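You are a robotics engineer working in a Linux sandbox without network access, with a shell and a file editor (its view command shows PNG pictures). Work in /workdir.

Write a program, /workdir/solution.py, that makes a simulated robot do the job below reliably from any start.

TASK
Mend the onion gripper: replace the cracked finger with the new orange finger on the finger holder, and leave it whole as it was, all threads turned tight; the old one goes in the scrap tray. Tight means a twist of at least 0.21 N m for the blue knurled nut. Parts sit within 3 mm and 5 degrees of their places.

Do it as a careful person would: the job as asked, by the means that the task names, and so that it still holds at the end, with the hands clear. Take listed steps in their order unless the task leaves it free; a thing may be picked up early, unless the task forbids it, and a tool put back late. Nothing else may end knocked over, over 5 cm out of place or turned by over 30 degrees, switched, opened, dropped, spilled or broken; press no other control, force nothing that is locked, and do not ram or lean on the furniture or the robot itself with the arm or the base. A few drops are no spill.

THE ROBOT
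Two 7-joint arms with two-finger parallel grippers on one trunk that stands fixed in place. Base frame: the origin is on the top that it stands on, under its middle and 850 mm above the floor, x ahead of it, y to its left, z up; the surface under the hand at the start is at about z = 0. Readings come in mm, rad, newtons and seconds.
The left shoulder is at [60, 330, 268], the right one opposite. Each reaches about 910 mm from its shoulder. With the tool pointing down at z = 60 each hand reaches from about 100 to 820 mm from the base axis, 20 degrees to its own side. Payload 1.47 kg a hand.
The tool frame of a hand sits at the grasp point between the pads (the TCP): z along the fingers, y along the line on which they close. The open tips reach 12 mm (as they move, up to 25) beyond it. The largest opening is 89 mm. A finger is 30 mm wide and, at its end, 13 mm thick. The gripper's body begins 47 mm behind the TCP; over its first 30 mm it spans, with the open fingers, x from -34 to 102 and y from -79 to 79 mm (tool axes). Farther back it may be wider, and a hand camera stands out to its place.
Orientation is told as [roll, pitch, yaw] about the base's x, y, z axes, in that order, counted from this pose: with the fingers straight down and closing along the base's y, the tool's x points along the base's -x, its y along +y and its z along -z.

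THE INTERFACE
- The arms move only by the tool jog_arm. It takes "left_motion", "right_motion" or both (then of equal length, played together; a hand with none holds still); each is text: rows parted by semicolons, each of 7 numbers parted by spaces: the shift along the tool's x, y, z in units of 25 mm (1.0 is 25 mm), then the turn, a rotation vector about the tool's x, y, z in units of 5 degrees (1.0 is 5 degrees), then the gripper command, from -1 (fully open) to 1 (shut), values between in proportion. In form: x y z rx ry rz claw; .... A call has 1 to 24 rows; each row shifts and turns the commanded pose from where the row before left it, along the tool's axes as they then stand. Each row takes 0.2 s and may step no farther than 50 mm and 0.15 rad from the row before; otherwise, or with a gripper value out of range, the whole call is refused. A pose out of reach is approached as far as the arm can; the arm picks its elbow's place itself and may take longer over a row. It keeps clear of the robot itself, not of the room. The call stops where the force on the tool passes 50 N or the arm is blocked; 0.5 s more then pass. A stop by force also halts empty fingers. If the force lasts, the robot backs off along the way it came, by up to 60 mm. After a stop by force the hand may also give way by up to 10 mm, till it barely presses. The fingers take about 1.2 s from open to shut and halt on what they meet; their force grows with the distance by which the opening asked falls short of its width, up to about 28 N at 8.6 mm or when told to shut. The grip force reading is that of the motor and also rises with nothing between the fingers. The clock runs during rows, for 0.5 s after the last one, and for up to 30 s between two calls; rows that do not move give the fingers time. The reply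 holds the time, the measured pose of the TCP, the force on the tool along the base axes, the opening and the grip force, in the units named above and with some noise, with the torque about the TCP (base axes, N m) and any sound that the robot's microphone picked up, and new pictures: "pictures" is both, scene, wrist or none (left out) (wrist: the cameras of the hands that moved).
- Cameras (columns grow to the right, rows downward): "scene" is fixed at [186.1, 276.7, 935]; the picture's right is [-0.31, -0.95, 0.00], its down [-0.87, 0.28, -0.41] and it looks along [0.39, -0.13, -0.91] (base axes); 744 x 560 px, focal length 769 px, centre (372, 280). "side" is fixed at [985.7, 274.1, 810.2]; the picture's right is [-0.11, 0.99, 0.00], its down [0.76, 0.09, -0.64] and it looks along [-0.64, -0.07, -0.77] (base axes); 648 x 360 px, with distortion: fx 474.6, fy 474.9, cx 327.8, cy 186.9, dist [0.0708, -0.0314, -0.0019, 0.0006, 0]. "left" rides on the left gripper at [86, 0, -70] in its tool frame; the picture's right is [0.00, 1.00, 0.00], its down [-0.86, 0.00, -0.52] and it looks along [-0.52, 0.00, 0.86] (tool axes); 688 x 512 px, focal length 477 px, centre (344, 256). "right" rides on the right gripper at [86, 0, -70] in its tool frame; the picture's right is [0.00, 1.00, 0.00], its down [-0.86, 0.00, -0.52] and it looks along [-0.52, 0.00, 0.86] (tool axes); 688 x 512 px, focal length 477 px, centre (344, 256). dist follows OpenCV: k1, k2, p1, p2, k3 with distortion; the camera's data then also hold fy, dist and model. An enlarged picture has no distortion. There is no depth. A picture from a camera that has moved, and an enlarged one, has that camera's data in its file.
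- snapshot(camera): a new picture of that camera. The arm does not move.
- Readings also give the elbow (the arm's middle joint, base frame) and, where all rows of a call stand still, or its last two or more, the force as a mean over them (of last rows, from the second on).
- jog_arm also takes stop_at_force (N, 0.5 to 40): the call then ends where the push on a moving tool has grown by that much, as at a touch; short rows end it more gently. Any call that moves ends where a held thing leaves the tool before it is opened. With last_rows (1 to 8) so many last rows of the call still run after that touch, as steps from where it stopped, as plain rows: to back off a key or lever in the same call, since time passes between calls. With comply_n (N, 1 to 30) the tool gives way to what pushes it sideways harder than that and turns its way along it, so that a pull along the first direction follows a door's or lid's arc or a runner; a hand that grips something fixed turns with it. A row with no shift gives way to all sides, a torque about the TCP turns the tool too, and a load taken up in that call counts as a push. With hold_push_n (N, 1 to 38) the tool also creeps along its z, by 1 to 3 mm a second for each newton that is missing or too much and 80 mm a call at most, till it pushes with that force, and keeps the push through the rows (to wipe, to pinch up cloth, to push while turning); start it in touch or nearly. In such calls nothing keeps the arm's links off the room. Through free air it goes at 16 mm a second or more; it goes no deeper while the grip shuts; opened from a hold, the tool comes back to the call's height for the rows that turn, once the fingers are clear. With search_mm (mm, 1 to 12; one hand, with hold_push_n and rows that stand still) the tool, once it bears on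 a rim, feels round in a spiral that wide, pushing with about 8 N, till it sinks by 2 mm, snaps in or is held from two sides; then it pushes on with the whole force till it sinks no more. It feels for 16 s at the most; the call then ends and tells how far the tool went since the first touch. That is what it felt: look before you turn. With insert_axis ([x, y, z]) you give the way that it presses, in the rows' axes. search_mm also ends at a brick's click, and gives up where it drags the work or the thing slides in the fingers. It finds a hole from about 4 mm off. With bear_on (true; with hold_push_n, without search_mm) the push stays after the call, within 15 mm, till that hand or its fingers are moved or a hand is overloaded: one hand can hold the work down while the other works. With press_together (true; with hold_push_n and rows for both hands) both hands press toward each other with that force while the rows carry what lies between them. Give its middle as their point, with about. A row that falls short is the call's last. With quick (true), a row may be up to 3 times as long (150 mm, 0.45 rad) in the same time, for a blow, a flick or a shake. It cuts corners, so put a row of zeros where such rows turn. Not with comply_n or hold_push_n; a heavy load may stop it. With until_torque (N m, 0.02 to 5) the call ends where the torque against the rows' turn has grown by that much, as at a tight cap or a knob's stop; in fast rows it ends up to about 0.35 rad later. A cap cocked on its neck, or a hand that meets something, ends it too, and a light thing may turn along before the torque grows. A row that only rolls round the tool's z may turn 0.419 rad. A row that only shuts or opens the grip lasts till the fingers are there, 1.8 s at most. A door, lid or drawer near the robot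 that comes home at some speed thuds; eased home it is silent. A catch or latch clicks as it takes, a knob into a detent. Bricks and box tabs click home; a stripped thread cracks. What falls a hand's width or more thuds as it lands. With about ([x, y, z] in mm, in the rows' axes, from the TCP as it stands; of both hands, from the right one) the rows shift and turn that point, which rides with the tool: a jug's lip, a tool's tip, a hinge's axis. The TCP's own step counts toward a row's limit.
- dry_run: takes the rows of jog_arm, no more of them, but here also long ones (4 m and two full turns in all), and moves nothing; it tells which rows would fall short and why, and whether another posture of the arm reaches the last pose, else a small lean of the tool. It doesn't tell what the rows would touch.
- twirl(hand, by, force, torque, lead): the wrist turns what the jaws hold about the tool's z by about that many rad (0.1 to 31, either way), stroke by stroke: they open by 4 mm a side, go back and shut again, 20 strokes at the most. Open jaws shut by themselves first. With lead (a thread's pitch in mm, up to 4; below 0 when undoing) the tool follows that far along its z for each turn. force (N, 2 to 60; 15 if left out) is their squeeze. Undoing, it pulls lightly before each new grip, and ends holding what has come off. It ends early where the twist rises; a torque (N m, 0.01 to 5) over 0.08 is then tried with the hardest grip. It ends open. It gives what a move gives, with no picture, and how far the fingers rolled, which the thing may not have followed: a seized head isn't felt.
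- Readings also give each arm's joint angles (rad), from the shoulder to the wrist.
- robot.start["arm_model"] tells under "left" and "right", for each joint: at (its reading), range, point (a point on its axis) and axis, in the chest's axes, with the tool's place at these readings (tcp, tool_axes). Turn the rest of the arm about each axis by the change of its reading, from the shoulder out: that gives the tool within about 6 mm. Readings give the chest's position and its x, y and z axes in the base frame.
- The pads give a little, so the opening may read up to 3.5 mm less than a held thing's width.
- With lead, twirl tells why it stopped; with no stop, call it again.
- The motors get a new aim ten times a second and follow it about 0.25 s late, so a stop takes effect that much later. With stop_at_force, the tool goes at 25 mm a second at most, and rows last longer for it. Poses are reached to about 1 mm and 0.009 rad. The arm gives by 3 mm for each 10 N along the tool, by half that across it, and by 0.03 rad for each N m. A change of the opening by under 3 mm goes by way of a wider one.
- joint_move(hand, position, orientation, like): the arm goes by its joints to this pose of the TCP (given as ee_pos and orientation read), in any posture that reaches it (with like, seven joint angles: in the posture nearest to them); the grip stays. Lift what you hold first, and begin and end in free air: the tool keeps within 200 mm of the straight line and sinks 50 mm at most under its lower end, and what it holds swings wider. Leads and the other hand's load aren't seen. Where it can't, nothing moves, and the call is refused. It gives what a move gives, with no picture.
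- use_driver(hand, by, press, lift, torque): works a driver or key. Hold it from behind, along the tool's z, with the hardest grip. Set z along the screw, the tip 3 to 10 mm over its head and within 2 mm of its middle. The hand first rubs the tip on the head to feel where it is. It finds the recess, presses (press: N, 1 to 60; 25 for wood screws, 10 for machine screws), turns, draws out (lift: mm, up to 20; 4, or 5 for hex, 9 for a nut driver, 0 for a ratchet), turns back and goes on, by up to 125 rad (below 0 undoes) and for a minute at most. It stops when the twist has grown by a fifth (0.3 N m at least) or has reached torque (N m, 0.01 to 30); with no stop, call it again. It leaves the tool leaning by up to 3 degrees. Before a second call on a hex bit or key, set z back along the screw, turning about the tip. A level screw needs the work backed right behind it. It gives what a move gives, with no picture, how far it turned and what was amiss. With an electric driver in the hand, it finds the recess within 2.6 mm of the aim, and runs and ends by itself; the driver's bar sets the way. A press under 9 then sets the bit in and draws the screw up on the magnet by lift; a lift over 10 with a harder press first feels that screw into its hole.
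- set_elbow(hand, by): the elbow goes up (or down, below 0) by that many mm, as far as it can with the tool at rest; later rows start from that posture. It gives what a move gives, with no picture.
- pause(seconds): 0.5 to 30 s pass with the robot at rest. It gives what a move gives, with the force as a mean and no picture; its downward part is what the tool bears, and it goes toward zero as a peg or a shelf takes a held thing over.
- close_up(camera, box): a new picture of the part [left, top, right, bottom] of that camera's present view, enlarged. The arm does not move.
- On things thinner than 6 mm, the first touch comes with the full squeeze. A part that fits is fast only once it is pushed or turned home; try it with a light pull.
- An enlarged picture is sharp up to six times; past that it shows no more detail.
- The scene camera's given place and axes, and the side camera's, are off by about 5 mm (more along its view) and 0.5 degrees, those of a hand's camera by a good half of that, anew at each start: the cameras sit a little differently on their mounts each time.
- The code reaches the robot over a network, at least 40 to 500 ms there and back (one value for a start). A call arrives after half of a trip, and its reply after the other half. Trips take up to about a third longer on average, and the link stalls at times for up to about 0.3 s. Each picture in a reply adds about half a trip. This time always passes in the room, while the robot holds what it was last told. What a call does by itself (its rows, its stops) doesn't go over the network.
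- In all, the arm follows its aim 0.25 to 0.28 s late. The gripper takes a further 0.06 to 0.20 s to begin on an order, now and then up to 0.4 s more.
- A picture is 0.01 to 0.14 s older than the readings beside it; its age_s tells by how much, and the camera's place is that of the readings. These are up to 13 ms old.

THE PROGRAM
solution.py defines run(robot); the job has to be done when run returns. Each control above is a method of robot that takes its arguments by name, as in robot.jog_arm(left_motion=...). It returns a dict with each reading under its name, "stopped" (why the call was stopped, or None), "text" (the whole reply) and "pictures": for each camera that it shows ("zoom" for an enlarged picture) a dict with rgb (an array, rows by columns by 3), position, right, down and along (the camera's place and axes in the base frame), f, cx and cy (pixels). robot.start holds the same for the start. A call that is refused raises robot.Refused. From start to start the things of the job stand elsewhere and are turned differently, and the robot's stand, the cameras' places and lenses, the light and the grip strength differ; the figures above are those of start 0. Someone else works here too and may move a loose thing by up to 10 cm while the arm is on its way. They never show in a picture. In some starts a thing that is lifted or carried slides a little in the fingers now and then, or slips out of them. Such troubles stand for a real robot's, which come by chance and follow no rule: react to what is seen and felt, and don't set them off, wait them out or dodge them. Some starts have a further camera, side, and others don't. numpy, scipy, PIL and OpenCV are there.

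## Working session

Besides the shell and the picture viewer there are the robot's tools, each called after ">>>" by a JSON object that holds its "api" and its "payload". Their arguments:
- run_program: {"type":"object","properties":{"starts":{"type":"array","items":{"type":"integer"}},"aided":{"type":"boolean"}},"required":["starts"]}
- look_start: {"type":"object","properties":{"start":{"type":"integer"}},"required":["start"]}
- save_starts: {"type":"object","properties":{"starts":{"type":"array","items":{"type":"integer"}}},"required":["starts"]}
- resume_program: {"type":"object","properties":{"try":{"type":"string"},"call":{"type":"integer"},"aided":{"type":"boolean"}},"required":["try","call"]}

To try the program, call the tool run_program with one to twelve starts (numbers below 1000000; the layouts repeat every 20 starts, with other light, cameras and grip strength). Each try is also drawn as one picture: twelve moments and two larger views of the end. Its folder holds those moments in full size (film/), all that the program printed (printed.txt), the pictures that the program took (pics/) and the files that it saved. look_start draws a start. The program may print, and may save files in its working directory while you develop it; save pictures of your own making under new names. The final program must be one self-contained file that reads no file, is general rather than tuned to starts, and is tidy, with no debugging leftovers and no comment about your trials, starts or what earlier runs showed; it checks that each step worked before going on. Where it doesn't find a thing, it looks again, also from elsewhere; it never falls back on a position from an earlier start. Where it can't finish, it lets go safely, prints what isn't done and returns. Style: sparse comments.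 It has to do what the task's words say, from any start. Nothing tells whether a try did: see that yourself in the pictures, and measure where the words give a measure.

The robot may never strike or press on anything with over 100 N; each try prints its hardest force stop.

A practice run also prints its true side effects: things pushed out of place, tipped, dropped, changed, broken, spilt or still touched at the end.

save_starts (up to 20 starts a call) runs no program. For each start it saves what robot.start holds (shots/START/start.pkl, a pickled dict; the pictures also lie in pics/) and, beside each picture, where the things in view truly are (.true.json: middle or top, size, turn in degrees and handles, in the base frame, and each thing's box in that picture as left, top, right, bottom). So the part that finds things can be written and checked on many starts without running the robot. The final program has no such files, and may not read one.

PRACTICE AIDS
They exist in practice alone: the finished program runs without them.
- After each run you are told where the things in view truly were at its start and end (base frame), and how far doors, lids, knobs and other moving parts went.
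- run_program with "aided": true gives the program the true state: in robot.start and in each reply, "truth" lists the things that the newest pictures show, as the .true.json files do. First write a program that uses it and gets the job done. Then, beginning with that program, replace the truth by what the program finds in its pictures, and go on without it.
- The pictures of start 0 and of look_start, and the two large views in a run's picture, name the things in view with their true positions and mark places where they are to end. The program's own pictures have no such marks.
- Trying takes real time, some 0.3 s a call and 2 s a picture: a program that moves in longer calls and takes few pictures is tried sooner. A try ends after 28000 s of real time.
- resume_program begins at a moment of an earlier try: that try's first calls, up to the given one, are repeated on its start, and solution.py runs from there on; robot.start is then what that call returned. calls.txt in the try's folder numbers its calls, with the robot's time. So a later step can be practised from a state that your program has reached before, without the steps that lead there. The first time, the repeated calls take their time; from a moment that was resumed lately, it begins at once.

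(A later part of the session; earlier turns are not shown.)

```bash
cd /workdir; cat runs/008_start3/log.txt runs/008_start16/log.txt | cut -c1-280 | grep -v goto
```

```text
  exact 2 [-0.7 -0.6 -0.1] [-0.3 -0.2 -0.3]
grip 10.8 [549.6, 376.5, 171.0] [  0.1  -0.1 -60. ] F [2.3, 1.3, -0.4] T [-0.03, -0.03, -0.01] w 29.8 28.0 j7 2.108 
tight 12.7 [549.6, 376.5, 171.0] [  0.   -0.1 -60.8] F [1.8, 1.9, 0.3] T [-0.02, 0.03, 0.09] w 29.8 28.4 j7 2.094 
tight 14.6 [549.6, 376.5, 171.0] [ -0.1  -0.1 -61.6] F [3.0, 3.1, -0.4] T [0.0, 0.04, 0.08] w 29.8 27.4 j7 2.082 
tight 16.6 [549.6, 376.5, 171.0] [ -0.1  -0.1 -63. ] F [1.6, 2.2, -1.3] T [0.0, 0.02, 0.03] w 29.8 27.6 j7 2.059 
tight 18.5 [549.7, 376.5, 171.0] [ -0.2   0.  -63.8] F [0.7, 2.1, 0.9] T [0.01, 0.03, 0.08] w 29.8 27.9 j7 2.047 
tight 20.4 [549.7, 376.5, 170.9] [ -0.3   0.  -64.7] F [1.6, 1.6, 0.8] T [-0.05, 0.06, 0.11] w 29.8 28.0 j7 2.033 
tight 22.3 [549.6, 376.5, 170.9] [ -0.1  -0.2 -65.6] F [1.6, 2.3, 0.4] T [-0.06, 0.12, 0.09] w 29.8 27.7 j7 2.011 
tight 24.3 [549.7, 376.5, 170.9] [ -0.2   0.1 -67. ] F [-0.2, 1.3, 3.2] T [-0.06, 0.1, 0.07] w 29.7 27.8 j7 1.993 
tight 26.2 [549.7, 376.5, 170.9] [ -0.2   0.1 -67.9] F [0.4, 0.3, 3.6] T [0.01, 0.02, 0.07] w 29.7 28.0 j7 1.977 
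tight 28.1 [549.6, 376.4, 170.9] [  0.1   0.  -71.9] F [0.3, 0.5, -0.1] T [0.04, -0.04, 0.11] w 29.7 27.2 j7 1.922 
tight 30.0 [549.4, 377.0, 170.9] [  0.2   0.  -75.9] F [1.8, 1.4, 0.1] T [0.03, 0.03, 0.03] w 29.4 28.0 j7 1.85 
tight 31.9 [549.4, 376.6, 170.9] [  0.3   0.  -79.9] F [3.8, 0.8, 0.2] T [0.0, 0.01, 0.11] w 29.4 27.3 j7 1.78 
tight 33.9 [549.4, 376.7, 170.9] [  0.2   0.  -83.8] F [6.2, 1.6, 1.1] T [-0.03, 0.0, 0.09] w 29.4 28.0 j7 1.716 
tight 35.8 [549.4, 376.7, 170.9] [  0.2   0.  -87.7] F [3.0, -0.1, 0.8] T [-0.05, 0.0, 0.14] w 29.4 28.2 j7 1.649 
tight 37.7 [549.4, 376.8, 170.9] [  0.2   0.  -91.5] F [4.1, 1.5, -0.2] T [-0.01, -0.03, 0.16] w 28.9 28.2 j7 1.583 
tight 39.6 [549.4, 376.7, 170.9] [  0.3   0.1 -95.5] F [4.1, 2.0, 0.4] T [-0.03, -0.03, 0.23] w 28.9 28.3 j7 1.515 
tight 42.3 [549.5, 376.7, 171.0] [  0.1   0.2 -99.7] F [2.4, 0.7, -2.4] T [-0.08, 0.05, 0.16] w 29.3 27.8 j7 1.447 
tight 44.2 [549.5, 376.5, 171.0] [   0.2    0.3 -103.2] F [1.5, 3.7, -0.3] T [0.1, -0.05, 0.28] w 29.3 28.1 j7 1.386 
tight 46.1 [549.5, 376.5, 171.1] [ 2.000e-01  1.000e-01 -1.075e+02] F [0.2, 0.1, -3.7] T [0.1, -0.06, 0.31] w 29.3 28.1 j7 1.311 
tight 48.1 [549.4, 376.4, 171.1] [   0.2    0.2 -111.6] F [2.5, 1.4, -2.9] T [-0.02, -0.01, 0.32] w 29.3 27.7 j7 1.241 
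tight 50.0 [549.3, 376.2, 171.2] [ 1.000e-01  2.000e-01 -1.155e+02] F [1.1, 0.5, 0.2] T [0.0, -0.03, 0.24] w 29.5 27.4 j7 1.175 
tight 51.9 [549.7, 376.8, 171.3] [ 1.000e-01  2.000e-01 -1.194e+02] F [2.0, -0.3, -1.2] T [-0.07, -0.01, 0.26] w 30.0 28.0 j7 1.107 
tight 53.8 [549.6, 376.7, 171.4] [   0.     0.2 -123.8] F [1.7, -1.1, 0.5] T [-0.06, -0.02, 0.2] w 30.0 28.3 j7 1.033 
tight 55.8 [549.8, 376.9, 171.5] [   0.     0.2 -127.7] F [1.5, -1.7, -1.1] T [-0.04, -0.03, 0.09] w 30.0 27.7 j7 0.983 
tight 57.7 [549.9, 376.7, 171.6] [   0.     0.2 -131.8] F [2.4, 0.5, -1.0] T [-0.01, -0.02, 0.09] w 29.8 27.7 j7 0.915 
tight 59.6 [549.9, 376.6, 171.7] [   0.     0.2 -136. ] F [0.0, -1.2, -0.3] T [0.03, 0.07, -0.01] w 29.1 27.9 j7 0.845 
tight 61.5 [549.6, 376.3, 171.8] [-1.000e-01  3.000e-01 -1.396e+02] F [-0.1, 2.0, -0.3] T [-0.04, 0.01, 0.23] w 28.7 27.8 j7 0.784 
tight 63.4 [549.1, 376.0, 172.0] [ 1.000e-01  0.000e+00 -1.434e+02] F [1.4, 1.9, -1.9] T [-0.04, -0.05, 0.36] w 29.2 27.9 j7 0.714 
tight 65.3 [548.6, 375.7, 172.0] [-1.000e-01 -1.000e-01 -1.476e+02] F [-2.7, 0.6, 0.0] T [-0.09, 0.04, 0.29] w 29.6 27.6 j7 0.648 
tight 67.3 [548.6, 375.8, 172.0] [-1.000e-01 -1.000e-01 -1.516e+02] F [-0.8, 3.1, -1.1] T [0.0, -0.04, 0.2] w 29.5 27.7 j7 0.579 
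tight 69.2 [548.2, 375.7, 172.1] [-2.000e-01 -1.000e-01 -1.559e+02] F [-0.9, 1.2, -0.7] T [-0.08, 0.01, 0.17] w 29.5 28.0 j7 0.508 
   truth [('blue knurled nut', [550.0, 376.0, 149.0], 145.0, 0)]
twirl {'by': 1, 'lead': 1.25, 'torque': 0.4} 85.9 [548.9, 376.3, 171.1] [   0.    -0.2 -173.1] F [0.6, 0.4, 0.5] T [0.0, 0.01, -0.01] w 45.0 0.1 j7 0.215 ['fingers rolled: 0.279', 'strokes: 2', 'stopped: the twist at the wrist rose to the torque asked for']
   truth [('blue knurled nut', [550.0, 376.0, 149.0], 145.0, 0)]
twirl {'by': 1, 'lead': 1.25, 'torque': 0.6} 94.8 [549.0, 376.9, 171.2] [0.000e+00 1.000e-01 1.294e+02] F [0.1, 0.7, 0.3] T [0.01, -0.01, 0.02] w 44.6 0.1 j7 -0.873 ['fingers rolled: 0.995', 'strokes: 1']
   truth [('blue knurled nut', [550.0, 376.0, 149.0], 144.0, 0)]
twirl {'by': 1, 'lead': 1.25, 'torque': 1.0} 103.0 [549.5, 376.6, 171.3] [ 0.2  0.  72.3] F [-0.1, 0.4, -0.4] T [-0.04, -0.01, 0.0] w 44.6 0.2 j7 -1.894 ['fingers rolled: 0.995', 'strokes: 1']
   truth [('blue knurled nut', [550.0, 376.0, 149.0], 144.0, 0)]
push 9.3 [496.7, 414.2, 119.8] [  0.1   0.5 -89.7] F [-0.9, 0.1, -0.8] T [0.01, 0.03, 0.0] w 19.8 0.1 j7 1.436 ["stopped in row 20 (left hand): the force on the tool changed by as much as was asked; the commanded pose now lies on the row's line, as far along as the tool got"]
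   truth [('onion gripper', [497.0, 329.0, 77.0], -180.0, 0)]
push 20.4 [524.6, 145.2, 30.8] [  0.1  -0.4 -90.1] F [0.2, 3.1, 1.1] T [0.05, -0.07, 0.05] w 20.1 0.7 j7 2.255 
   truth [('finger holder', [520.0, 93.0, 47.0], 107.0, 0)]
   truth [('finger holder', [520.0, 93.0, 47.0], 107.0, 0)]
```

```bash
cd /workdir && ls -la . src runs | head -80 && cat src/a_head.py src/b_models.py src/c_vision.py
```

```text
.:
total 64
drwxr-xr-x  8 agent agent 4096 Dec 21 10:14 .
drwxr-xr-x 22 root  root  4096 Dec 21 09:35 ..
-rw-r--r--  1 agent agent 1318 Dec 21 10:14 dev.py
-rw-r--r--  1 agent agent 4658 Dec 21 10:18 lib0.py
-rw-r--r--  1 agent agent  547 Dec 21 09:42 mont.py
drwxr-xr-x  2 agent agent 4096 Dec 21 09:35 pics
drwxr-xr-x 19 agent agent 4096 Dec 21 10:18 runs
drwxr-xr-x 22 agent agent 4096 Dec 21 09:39 shots
-rw-r--r--  1 agent agent 5855 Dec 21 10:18 solution.py
drwxr-xr-x  2 agent agent 4096 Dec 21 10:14 src
drwxr-xr-x  3 agent agent 4096 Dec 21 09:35 start0
-rw-r--r--  1 agent agent 2749 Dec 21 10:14 t1.py
drwxr-xr-x  2 agent agent 4096 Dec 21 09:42 tmp
-rw-r--r--  1 agent agent  695 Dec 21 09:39 tools_truth.py

runs:
total 76
drwxr-xr-x 19 agent agent 4096 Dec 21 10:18 .
drwxr-xr-x  8 agent agent 4096 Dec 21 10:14 ..
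drwxr-xr-x  4 agent agent 4096 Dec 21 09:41 002_start3
drwxr-xr-x  4 agent agent 4096 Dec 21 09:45 003_start3
drwxr-xr-x  4 agent agent 4096 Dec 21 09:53 004_start3
drwxr-xr-x  4 agent agent 4096 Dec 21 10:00 005_start3
drwxr-xr-x  4 agent agent 4096 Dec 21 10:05 006_start3
drwxr-xr-x  4 agent agent 4096 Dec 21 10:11 007_start22
drwxr-xr-x  4 agent agent 4096 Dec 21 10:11 007_start25
drwxr-xr-x  4 agent agent 4096 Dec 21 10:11 007_start28
drwxr-xr-x  4 agent agent 4096 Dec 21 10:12 007_start30
drwxr-xr-x  4 agent agent 4096 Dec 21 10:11 007_start33
drwxr-xr-x  4 agent agent 4096 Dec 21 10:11 007_start34
drwxr-xr-x  4 agent agent 4096 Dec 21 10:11 007_start35
drwxr-xr-x  4 agent agent 4096 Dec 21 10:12 007_start37
drwxr-xr-x  4 agent agent 4096 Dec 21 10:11 007_start39
drwxr-xr-x  4 agent agent 4096 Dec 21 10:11 007_start47
drwxr-xr-x  4 agent agent 4096 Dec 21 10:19 008_start16
drwxr-xr-x  4 agent agent 4096 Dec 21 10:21 008_start3

src:
total 24
drwxr-xr-x 2 agent agent 4096 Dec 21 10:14 .
drwxr-xr-x 8 agent agent 4096 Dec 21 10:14 ..
-rw-r--r-- 1 agent agent 3381 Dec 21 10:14 a_head.py
-rw-r--r-- 1 agent agent 1863 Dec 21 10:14 b_models.py
-rw-r--r-- 1 agent agent 6669 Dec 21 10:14 c_vision.py
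"""Mend the onion gripper: nut off, cover off, swap the cracked finger, cover on, nut tight.

Lengths are in mm, angles in degrees unless a name says otherwise. A pose is a 4 x 4 matrix.
"""
import cv2
import numpy as np
from scipy.spatial import ConvexHull
from scipy.spatial.transform import Rotation

UP = np.array([0.0, 0.0, 1.0])
TOOL_DOWN = np.diag([-1.0, 1.0, -1.0])


class Trouble(Exception):
    """A step could not be done."""


# ---------------------------------------------------------------- geometry

def turn(axis, angle):
    return Rotation.from_rotvec(np.radians(angle) * unit(axis)).as_matrix()


def unit(v):
    v = np.asarray(v, float)
    return v / max(np.linalg.norm(v), 1e-9)


def pose(place=(0, 0, 0), axes=None):
    out = np.eye(4)
    out[:3, 3] = place
    if axes is not None:
        out[:3, :3] = axes
    return out


def flat(x, y, z=0.0, yaw=0.0):
    return pose((x, y, z), turn(UP, yaw))


def apply(frame, points):
    return np.asarray(points, float) @ frame[:3, :3].T + frame[:3, 3]


def inverse(frame):
    return np.linalg.inv(frame)


def shifted(frame, by):
    return pose(frame[:3, 3] + by, frame[:3, :3])


def nudged(frame, step):
    """The frame moved along and turned about its own axes (mm, degrees)."""
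    return frame @ pose(step[:3], Rotation.from_rotvec(np.radians(step[3:6])).as_matrix())


def heading(v):
    return np.degrees(np.arctan2(v[1], v[0]))


def angle_between(a, b):
    return np.degrees(np.arccos(np.clip(unit(a) @ unit(b), -1, 1)))


def lean(frame):
    return angle_between(frame[:3, 2], UP)


def swing(a, b):
    """The least rotation that takes direction a to direction b."""
    axis = np.cross(a, b)
    if np.linalg.norm(axis) < 1e-6:
        axis = np.cross(a, [1.0, 0.3, 0.0])
    return turn(axis, angle_between(a, b))


def gap(a, b):
    """The level distance between two frames."""
    return np.linalg.norm(a[:2, 3] - b[:2, 3])


class Solid:
    """A convex piece. Its tint weighs red, green and blue so that the piece stands out."""

    def __init__(self, points, tint=None):
        hull = ConvexHull(points)
        self.points = np.asarray(points, float)[hull.vertices]
        self.planes = np.unique(np.round(hull.equations, 4), axis=0)
        self.tint = tint

    def distance(self, points):
        return (points @ self.planes[:, :3].T + self.planes[:, 3]).max(axis=1)

    def hides(self, eye, points):
        start = self.planes[:, :3] @ eye + self.planes[:, 3]
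        rate = (points - eye) @ self.planes[:, :3].T
        cut = -start / np.where(np.abs(rate) < 1e-9, 1e-9, rate)
        enter = np.where(rate < 0, cut, 0).max(axis=1)
        leave = np.where(rate < 0, 1, cut).min(axis=1)
        return (enter < leave) & (enter < 0.995)


def box(x, y, z, tint=None, rounding=0.0):
    corners = np.array([[a, b, c] for a in x for b in y for c in z], float)
    if not rounding:
        return Solid(corners, tint)
    outward = np.sign(corners - corners.mean(axis=0))
    bulge = [unit([a, b, c]) for a in (0, 1) for b in (0, 1) for c in (0, 1) if a or b or c]
    return Solid(np.vstack([corners + outward * rounding * (b - 1) for b in bulge]), tint)


def drum(radius, z, tint=None, sides=48):
    a = np.linspace(0, 2 * np.pi, sides, endpoint=False)
    return Solid(np.vstack([np.c_[radius * np.cos(a), radius * np.sin(a), np.full(sides, h)] for h in z]), tint)


# ---------------------------------------------------------------- the things

BLUE, ORANGE, RED = (-1.0, 0.0, 1.0), (1.0, 0.0, -1.0), (1.0, -1.0, 0.0)
LIGHT, DARK = (0.2, 0.3, 0.2), (-0.2, -0.3, -0.2)

PALM_TOP, HEAD_TOP, COVER_TOP, STUD_TOP, NUT_TOP = 108.0, 124.0, 141.0, 153.0, 157.0
HOLDER_TOP, TRAY_FLOOR, SLOT_RADIUS = 94.0, 4.0, 34.0
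PITCH, TIGHT, TWIST = 1.25, 0.21, 0.30

# Origins: nut and cover under their middles, a finger under its head, the others on the table.
NUT = [drum(14.7, (4, 16), BLUE), drum(8, (0, 4), sides=16)]
COVER = [drum(43, (0, 4), LIGHT, 96), drum(18, (4, 17), sides=24)]
BORE = [drum(4.6, (17.0, 17.1), DARK, 24)]
FINGER = [box((-14, 14), (-10, 10), (0, 16), ORANGE, 1.5),
          Solid([[x, s * y, z] for x in (-10, 10) for s in (-1, 1) for y, z in ((7, 0), (7, -10), (1.5, -80))], ORANGE)]
STAND = [box((-50, 50), (-50, 50), (98, PALM_TOP)), box((-85, 50), (-65, 65), (0, 10)),
         box((-82, -50), (-12, 12), (10, 110)), drum(4, (PALM_TOP, STUD_TOP), sides=12)]
HOLDER = [box((-30, 30), (-30, 30), (0, 6)), box((-18, 18), (14, 22), (6, 84)), box((-18, 18), (-14, 22), (84, HOLDER_TOP))]
TRAY = [box((-75, 75), (-36, 36), (0, 26), RED, 3)]
SLOTS = [flat(0, 0, 0, a) @ flat(SLOT_RADIUS, 0, PALM_TOP, 90) for a in (0, 90, 180, 270)]


def moved(solids, frame, tinted=True):
    return [Solid(apply(frame, s.points), s.tint if tinted else None) for s in solids]


def tip_reach(width):
    """How far the fingertips stand out beyond the TCP."""
    return np.interp(width, (0, 18, 27, 36, 49, 67, 89), (24.6, 25.3, 25.0, 24.4, 23.0, 19.5, 12.0))


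def jaws(width):
    tip, inner = tip_reach(width), width / 2
    return [part for s in (-1, 1) for part in (
        box((-16, 16), (s * (inner - 0.5), s * (inner + 13)), (tip - 62, tip + 1)),
        box((-18, 18), (s * (inner + 8), s * (inner + 34)), (-60, tip - 36)))]


# ---------------------------------------------------------------- seeing

class View:
    """A picture and its camera. Mount is the correction of the camera's given place."""

    def __init__(self, picture, mount=None, tool=None, width=None):
        self.rgb = np.asarray(picture["rgb"], np.float32)
        axes = np.array([picture["right"], picture["down"], picture["along"]], float).T
        self.given = pose(picture["position"], Rotation.from_matrix(axes).as_matrix())
        self.mount = np.zeros(6) if mount is None else mount
        self.f, self.centre = picture["f"], np.array([picture["cx"], picture["cy"]]) - 0.5
        self.size = np.array(self.rgb.shape[1::-1])
        self.tool = tool
        self.blinds = [] if tool is None else moved(jaws(width), tool)

    @property
    def camera(self):
        return nudged(self.given, self.mount)

    def project(self, points, camera=None):
        local = apply(inverse(self.camera if camera is None else camera), points)
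        return self.f * local[:, :2] / np.maximum(local[:, 2:], 1.0) + self.centre

    def on_level(self, pixels, z):
        camera = self.camera
        pixels = np.atleast_2d(pixels)
        rays = np.c_[(pixels - self.centre) / self.f, np.ones(len(pixels))] @ camera[:3, :3].T
        return camera[:3, 3] + rays * ((z - camera[2, 3]) / np.minimum(rays[:, 2:], -1e-3))

    def shows(self, points, margin=3, hiders=()):
        pixels, eye = self.project(points), self.camera[:3, 3]
        seen = np.all((pixels > margin) & (pixels < self.size - 1 - margin), axis=1)
        for solid in [*self.blinds, *hiders]:
            seen[seen] = ~solid.hides(eye, points[seen])
        return seen

    def sample(self, pixels):
        grid = np.ascontiguousarray(pixels, np.float32)
        return cv2.remap(self.rgb, grid[..., 0], grid[..., 1], cv2.INTER_CUBIC, borderMode=cv2.BORDER_REPLICATE)


def outline(view, solids, frame, hiders=()):
    """Points on the visible outlines of tinted solids: in the solids' frame, with outward normals and tints."""
    eye = apply(inverse(frame), view.camera[:3, 3])
    found = [np.zeros((0, 8))]
    for solid in solids:
        if solid.tint is None:
            continue
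        pixels = view.project(apply(frame, solid.points))
        ring = cv2.convexHull(pixels.astype(np.float32), returnPoints=False).ravel()
        ring = np.r_[ring, ring[0]]
        sides = np.diff(pixels[ring], axis=0)
        run = np.r_[0, np.cumsum(np.linalg.norm(sides, axis=1) + 1e-9)]
        at = np.linspace(0, run[-1], int(np.clip(run[-1] / 4, 24, 120)), endpoint=False) + 1e-6
        side = np.searchsorted(run, at) - 1
        points = np.stack([np.interp(at, run, c) for c in solid.points[ring].T], axis=1)
        normals = sides[side] @ [[0, -1], [1, 0]] / np.diff(run)[side, None]
        normals *= np.sign(np.sum(normals * (pixels[ring[side]] - pixels.mean(axis=0)), axis=1))[:, None]
        seen = view.shows(apply(frame, points), hiders=hiders)
        for other in solids:
            if other is not solid:
                seen &= ~other.hides(eye, points)
                if other.tint == solid.tint:
                    seen &= ~other.hides(eye, eye + 3 * (points - eye))
        found.append(np.c_[points, normals, np.tile(solid.tint, (len(points), 1))][seen])
    found = np.vstack(found)
    return found[:, :3], found[:, 3:5], found[:, 5:]


def edges(view, pixels, normals, tints, reach):
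    """How far along each normal the tint falls most steeply, and whether it does at all."""
    steps = np.arange(-reach - 1.5, reach + 1.6, 0.5)
    line = pixels[:, None] + steps[None, :, None] * normals[:, None]
    across = (normals @ [[0, -1], [1, 0]])[:, None]
    level = np.sum(sum(view.sample(line + k * across) for k in (-1, 0, 1)) / 3 * tints[:, None], axis=2)
    fall = level[:, :-4] - level[:, 4:]
    best = np.argmax(fall[:, 1:-1], axis=1) + 1
    a, b, c = (fall[np.arange(len(best)), best + k] for k in (-1, 0, 1))
    fine = np.clip(0.5 * (a - c) / np.minimum(a - 2 * b + c, -1e-6), -1, 1)
    return steps[best + 2] + 0.5 * fine, (b > 6) & (b >= a) & (b >= c)


def fit(views, solids, frame, slack, reaches=(12, 6, 3, 2), hiders=(), mount_slack=None):
    """Fit the outline of solids to the views. Slack is how far each of the six freedoms may be off.

    Returns the pose and the share of the outline that lies on edges. With mount_slack the
    views' common mount is corrected as well.
    """
    slack = np.r_[slack, np.zeros(6) if mount_slack is None else mount_slack].astype(float)
    free = np.flatnonzero(slack)
    state, share = np.r_[np.zeros(6), views[0].mount], 0.0

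    def misses(x, marks):
        at = nudged(frame, x)
        return np.concatenate([
            np.sum((v.project(apply(at, p), None if mount_slack is None else nudged(v.given, x[6:])) - q) * n, axis=1)
            for v, p, n, q in marks])

    for reach in reaches:
        at, marks, tried = nudged(frame, state), [], 0
        for view in views:
            points, normals, tints = outline(view, solids, at, hiders)
            tried += len(points)
            if len(points):
                pixels = view.project(apply(at, points))
                offset, found = edges(view, pixels, normals, tints, reach)
                marks.append((view, points[found], normals[found], (pixels + offset[:, None] * normals)[found]))
        if sum(len(m[1]) for m in marks) < 12:
            return at, 0.0
        for _ in range(4):
            miss = misses(state, marks)
            slope = np.stack([(misses(state + 0.01 * np.eye(12)[i], marks) - miss) / 0.01 for i in free], axis=1)
            weight = 0.5 / (1 + (miss / (0.3 * reach)) ** 2)
            state[free] -= np.linalg.solve(slope.T * weight @ slope + np.diag(slack[free] ** -2),
                                           slope.T * weight @ miss + state[free] / slack[free] ** 2)
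        if mount_slack is not None:
            views[0].mount[:] = state[6:]
        share = np.sum(np.abs(misses(state, marks)) < 1.5) / tried
    return nudged(frame, state), share


def colour_mask(view, colour):
    hue, rich, bright = cv2.split(cv2.cvtColor(cv2.GaussianBlur(view.rgb, (0, 0), 1.0) / 255, cv2.COLOR_RGB2HSV))
    mask = {"blue": (hue > 200) & (hue < 240) & (rich > 0.4) & (bright > 0.15),
            "red": ((hue > 345) | (hue < 11)) & (rich > 0.42) & (bright > 0.15),
            "orange": (hue > 13) & (hue < 42) & (rich > 0.52) & (bright > 0.25),
            "brown": (hue > 8) & (hue < 42) & (rich > 0.27) & (rich < 0.66) & (bright > 0.18) & (bright < 0.8)}[colour]
    return cv2.morphologyEx(mask.astype(np.uint8), cv2.MORPH_OPEN, np.ones((3, 3), np.uint8))
```

```bash
cd /workdir && cat dev.py lib0.py t1.py mont.py tools_truth.py; nproc; free -g
```

```text
import glob,pickle,json,sys
src=''.join(open(f).read() for f in sorted(glob.glob('/workdir/src/[a-y]_*.py')))
exec(compile(src,'solution','exec'))
np.set_printoptions(precision=2,suppress=True,linewidth=170)
def tool_pose(p,o): return pose(p,Rotation.from_euler('xyz',o).as_matrix()@TOOL_DOWN)
def draw(view,items,scale=2,box_=None,allsil=True):
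    im=cv2.resize(np.clip(view.rgb,0,255).astype(np.uint8)[...,::-1],None,fx=scale,fy=scale,interpolation=cv2.INTER_CUBIC).copy()
    for solids,frame in items:
        for s in solids:
            px=(view.project(apply(frame,s.points))+.5)*scale-.5
            h=cv2.convexHull(px.astype(np.float32))
            cv2.polylines(im,[np.round(h*16).astype(np.int32)],True,(0,255,0) if s.tint else (255,0,255),1,cv2.LINE_AA,4)
    if box_: im=im[box_[1]*scale:box_[3]*scale,box_[0]*scale:box_[2]*scale]
    return im
def sheet(path,ims,cols,size=None):
    if size: ims=[cv2.resize(i,size,interpolation=cv2.INTER_AREA) for i in ims]
    h=max(i.shape[0] for i in ims);w=max(i.shape[1] for i in ims)
    ims=[cv2.copyMakeBorder(i,0,h-i.shape[0],0,w-i.shape[1],0) for i in ims]
    while len(ims)%cols: ims.append(ims[0]*0)
    cv2.imwrite(path,np.vstack([np.hstack(ims[i:i+cols]) for i in range(0,len(ims),cols)]))
def truth(T,name): return [t for t in T if t['name']==name]
import numpy as np, cv2, pickle, json
from scipy.spatial.transform import Rotation as Rot
R0=np.diag([-1.,1,-1])
def rot_of(rpy): return Rot.from_euler('xyz',rpy).as_matrix()@R0
def down(yaw,pitch=0,roll=0): return Rot.from_euler('xyz',[roll,pitch,yaw],degrees=True).as_matrix()@R0
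def claw(w): return float(np.clip(1-2*w/89.2,-1,1))
class Arm:
    def __init__(s,robot,hand):
        s.robot,s.hand=robot,hand; s.last=robot.start; s.claw=-1; s.sync(); s.shots=[]
        if s.last[hand+'_gripper_force']>5: s.claw=1
        else: s.claw=claw(s.last[hand+'_width'])
    def sync(s): s.cp,s.cR=s.p,s.R
    @property
    def p(s): return np.array(s.last[s.hand+'_ee_pos'],float)
    @property
    def R(s): return rot_of(s.last[s.hand+'_orientation'])
    def show(s,tag):
        r=s.last;h=s.hand
        extra=[l for l in r['text'].split('\n') if not l.startswith(('left_','right_','t:','chest','left joints'))]
        print(tag,r['t'],r[h+'_ee_pos'],np.round(np.degrees(r[h+'_orientation']),1),'F',r[h+'_force'],'T',r[h+'_ft_torque'],'w',r[h+'_width'],r[h+'_gripper_force'],'j7',r[h+'_joint angles'][6],extra or '')
    def rows(s,p,R,step=40,turn=.13):
        p0,Ra=s.cp,s.cR
        rv=Rot.from_matrix(Ra.T@R).as_rotvec()
        n=max(1,int(np.ceil(max(np.linalg.norm(p-p0)/step,np.linalg.norm(rv)/turn))))
        out=[]
        for i in range(n):
            Ri=Ra@Rot.from_rotvec(rv*i/n).as_matrix()
            out.append([*(Ri.T@(p-p0)/n/25),*(np.degrees(rv/n)/5),s.claw])
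        return out
    def jog(s,rows,**kw):
        txt='; '.join(' '.join('%.5f'%v for v in r) for r in rows)
        s.last=s.robot.jog_arm(**{s.hand+'_motion':txt},**kw)
        for r in rows:
            s.cp=s.cp+s.cR@np.array(r[:3])*25; s.cR=s.cR@Rot.from_rotvec(np.radians(np.array(r[3:6])*5)).as_matrix()
        if s.last['stopped'] or 'hold_push_n' in kw or 'comply_n' in kw: s.sync()
        return s.last
    def move(s,p,R=None,step=40,turn=.13,**kw):
        R=s.cR if R is None else R
        rows=s.rows(np.array(p,float),R,step,turn)
        while rows:
            r=s.jog(rows[:24],**(kw if len(rows)<=24 else {k:v for k,v in kw.items() if k!='pictures'})); rows=rows[24:]
            if r['stopped']: break
        return r
    def exact(s,p,tol=.5,n=6):
        p=np.array(p,float)
        s.move(p)
        for i in range(n):
            e=p-s.p
            if np.linalg.norm(e[:2])<tol and abs(e[2])<1: break
            s.move(s.cp+e*.6)
        print('  exact',i,np.round(s.p-p,1),np.round(s.cp-p,1))
    def grip(s,c):
        s.claw=c
        return s.jog([[0,0,0,0,0,0,c]])
    def twirl(s,**kw):
        s.last=s.robot.twirl(hand=s.hand,**kw); s.sync(); s.show('twirl %s'%kw); return s.last
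    def pause(s,t=.5):
        s.last=s.robot.pause(seconds=t)
    def snap(s,tag=''):
        r=s.robot.snapshot(camera=s.hand); s.shots.append((tag,r['pictures'][s.hand],r.get('truth'),s.last[s.hand+'_ee_pos'],s.last[s.hand+'_orientation']))
        return r
    def zoom(s,box,tag=''):
        r=s.robot.close_up(camera=s.hand,box=box); s.shots.append((tag,r['pictures']['zoom'],r.get('truth'),s.last[s.hand+'_ee_pos'],s.last[s.hand+'_orientation']))
        return r
    def save(s): pickle.dump(s.shots,open('shots.pkl','wb'))
def find(truth,name): return [t for t in truth if t['name']==name]
def roll_rows(L,ang,lead,rate=.41):
    n=int(np.ceil(abs(ang)/rate)); a=ang/n
    return [[0,0,lead*a/(2*np.pi)/25,0,0,np.degrees(a)/5,L.claw]]*n
def j7(L): return L.last[L.hand+'_joint angles'][6]
def tr(L,name,tag=''):
    t=L.snap(tag or name)['truth']; print('   truth',[(x['name'],x['centre'],x['yaw'],x['tilt']) for x in t if name in x['name'] and 'centre' in x])
def azim(p,hand='left'): return np.degrees(np.arctan2(p[1]-(330 if hand=='left' else -330),p[0]-60))
def goto(L,p,yaw,tilt=0,step=45,**kw):
    s=1 if L.hand=='left' else -1
    y0=np.degrees(np.arctan2(-L.cR[1,0],-L.cR[0,0])); y0=np.degrees(np.arctan2(L.cR[1,1],L.cR[0,1]))-90
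    y0+=360*round((s*np.degrees(j7(L))-180+azim(L.cp,L.hand)-y0)/360)
    t0=np.degrees(np.arcsin(L.cR[2,0]))
    p=np.array(p,float)
    n=max(1,int(np.ceil(max(np.linalg.norm(p-L.cp)/step,np.hypot(yaw-y0,tilt-t0)/8))))
    rows=[];pa,Ra=L.cp,L.cR
    for i in range(1,n+1):
        f=i/n; pb=L.cp+(p-L.cp)*f; Rb=down(y0+(yaw-y0)*f,-(t0+(tilt-t0)*f))
        rows.append([*(Ra.T@(pb-pa)/25),*(np.degrees(Rot.from_matrix(Ra.T@Rb).as_rotvec())/5),L.claw]); pa,Ra=pb,Rb
    while rows:
        r=L.jog(rows[:24]); rows=rows[24:]
        if r['stopped']: break
    L.show('goto %s %s'%(np.round(p),round(yaw)))
import builtins
_log=open('log.txt','w')
def print(*a): builtins.print(*a,file=_log,flush=True)
from dev import *
def resid(V,solids,fr,hiders=(),reach=3):
    out=[]
    for v in V:
        p,n,t=outline(v,solids,fr,hiders)
        if not len(p): continue
        px=v.project(apply(fr,p)); o,f=edges(v,px,n,t,reach)
        d=np.linalg.norm(apply(fr,p)-v.camera[:3,3],axis=1)/v.f
        out.append(np.c_[p,n,o*d,o][f])
    return np.vstack(out)
NUT=[drum(14.3,(4,16),BLUE)]
PALM=[box((-50,50),(-50,50),(98,108),DARK)]
BASE=[box((-85,30),(-65,65),(0,10),DARK)]
R={k:[] for k in 'nut cover head palm base spare'.split()}
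ims=[]
for d in sorted(glob.glob('runs/007_*')):
    sh=pickle.load(open(d+'/shots.pkl','rb'))
    mount=np.zeros(6)
    V=[View(s[1],mount,tool_pose(s[3],s[4]),50 if i in(4,6,7) else 89) for i,s in enumerate(sh)]
    T=sh[1][2]; n=truth(T,'blue knurled nut')[0]; yaw=n['yaw']-90
    N=moved(NUT,flat(0,0,141));C=moved(COVER,flat(0,0,124)); H=[s for k in SLOTS for s in moved(FINGER[:1],k)]
    M=N+C
    fr,sc=fit(V[:4],M,flat(n['centre'][0]+1,n['centre'][1]-1,0,yaw),[5,5,0,0,0,0],reaches=(16,10,6,3,2,2),mount_slack=[2,2,5,.4,.4,.4])
    fr,sc=fit(V[:5],M+H+PALM,fr,[5,5,0,0,0,2],reaches=(4,2,2),mount_slack=[2,2,5,.4,.4,.4])
    print(d,fr[:3,3],round(heading(fr[:,0])-yaw,1),n['centre'],round(sc,2),mount,[ (lambda r:(r[0][:3,3]-fr[:3,3]).round(1).tolist())(fit([v],N,fr,[5,5,5,0,0,0],reaches=(4,2,2))) for v in V[1:5:3]], (fit([V[4]],C+moved(N,np.eye(4),False),fr,[5,5,5,0,0,0],reaches=(4,2,2))[0]-fr)[:3,3])
    un=lambda S:moved(S,np.eye(4),False)
    R['nut'].append(resid(V[1:5],N,fr)); R['cover'].append(resid(V[1:5],C+un(N),fr)); R['head'].append(resid(V[1:5],H+un(C),fr)); R['palm'].append(resid(V[1:5],PALM+un(C+N),fr));R['base'].append(resid(V[:5],BASE+un(C+N+PALM),fr,reach=10))
    h=[t for t in truth(sh[5][2],'orange finger') if t['centre'][2]<70][0]
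    f0=flat(*h['centre'][:2],94,h['yaw'])
    f1,s1=fit(V[6:8],FINGER[:1],f0,[5,5,0,0,0,5])
    print('    spare',f1[:3,3],heading(f1[:,0]).round(1),h['centre'],h['yaw'],round(s1,2),[(fit([v],FINGER[:1],f0,[5,5,5,0,0,5])[0]-f1)[:3,3] for v in V[6:8]])
    R['spare'].append(resid(V[6:8],FINGER[:1],f1))
    if '28' in d:
        ims+=[draw(v,[(FINGER,f1),(HOLDER,shifted(f1,[0,0,-94]))],2,(144,0,544,400)) for v in V[6:7]]
        t=truth(sh[5][2],'scrap tray')[0]
        ims+=[draw(V[5],[(FINGER,f1),(HOLDER,shifted(f1,[0,0,-94])),(TRAY,flat(*t['centre'][:2],0,t['yaw']))],2,(144,0,544,400))]
sheet('tmp/a.png',ims,2)
for k,v in R.items():
    v=np.vstack(v); print(k,'up',np.median(v[v[:,4]<-.8,5:],0),'down',np.median(v[v[:,4]>.8,5:],0),'side',np.median(v[abs(v[:,3])>.8,5:],0), 'sd',np.std(v[:,6]).round(2))
v=np.vstack(R['base']); print('base +x',np.median(v[v[:,0]>29.9,5]),'-x',np.median(v[v[:,0]<-84.9,5]),'y',np.median(v[abs(v[:,1])>64.9,5]))
import sys,cv2,numpy as np
out=sys.argv[1]; cols=int(sys.argv[2]); fs=sys.argv[3:]
ims=[]
for f in fs:
    i=cv2.imread(f); h,w=i.shape[:2]; s=min(688/w,512/h)
    if s!=1: i=cv2.resize(i,None,fx=s,fy=s,interpolation=cv2.INTER_AREA)
    c=np.zeros((512,688,3),np.uint8); c[:min(512,i.shape[0]),:min(688,i.shape[1])]=i[:512,:688]
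    cv2.putText(c,'/'.join(f.split('/')[-3:]),(4,14),0,.45,(0,255,255),1); ims.append(c)
while len(ims)%cols: ims.append(ims[0]*0)
cv2.imwrite(out,np.vstack([np.hstack(ims[i:i+cols]) for i in range(0,len(ims),cols)]))
import json,glob,pickle,numpy as np
def things(s):
    out={}
    for f in glob.glob(f'shots/{s}/pics/*.true.json'):
        for t in json.load(open(f))['things']:
            c=t.get('centre',t.get('top'))
            out[(t['name'],tuple(c))]=t
    return list(out.values())
if __name__=='__main__':
  for s in range(20):
    d=pickle.load(open(f'shots/{s}/start.pkl','rb'))
    print('---',s,list(d['pictures']),d['left_ee_pos'],d['right_ee_pos'],d['chest position'],d['pictures']['scene']['position'])
    for t in sorted(things(s),key=lambda t:t['name']):
        if t['name'] in('onion','grip scrap'):continue
        print('   ',t['name'],t.get('centre',t.get('top')),t['size'],t['yaw'])
2
               total        used        free      shared  buff/cache   available
Mem:               3           0           3           0           0           3
Swap:              0           0           0
```

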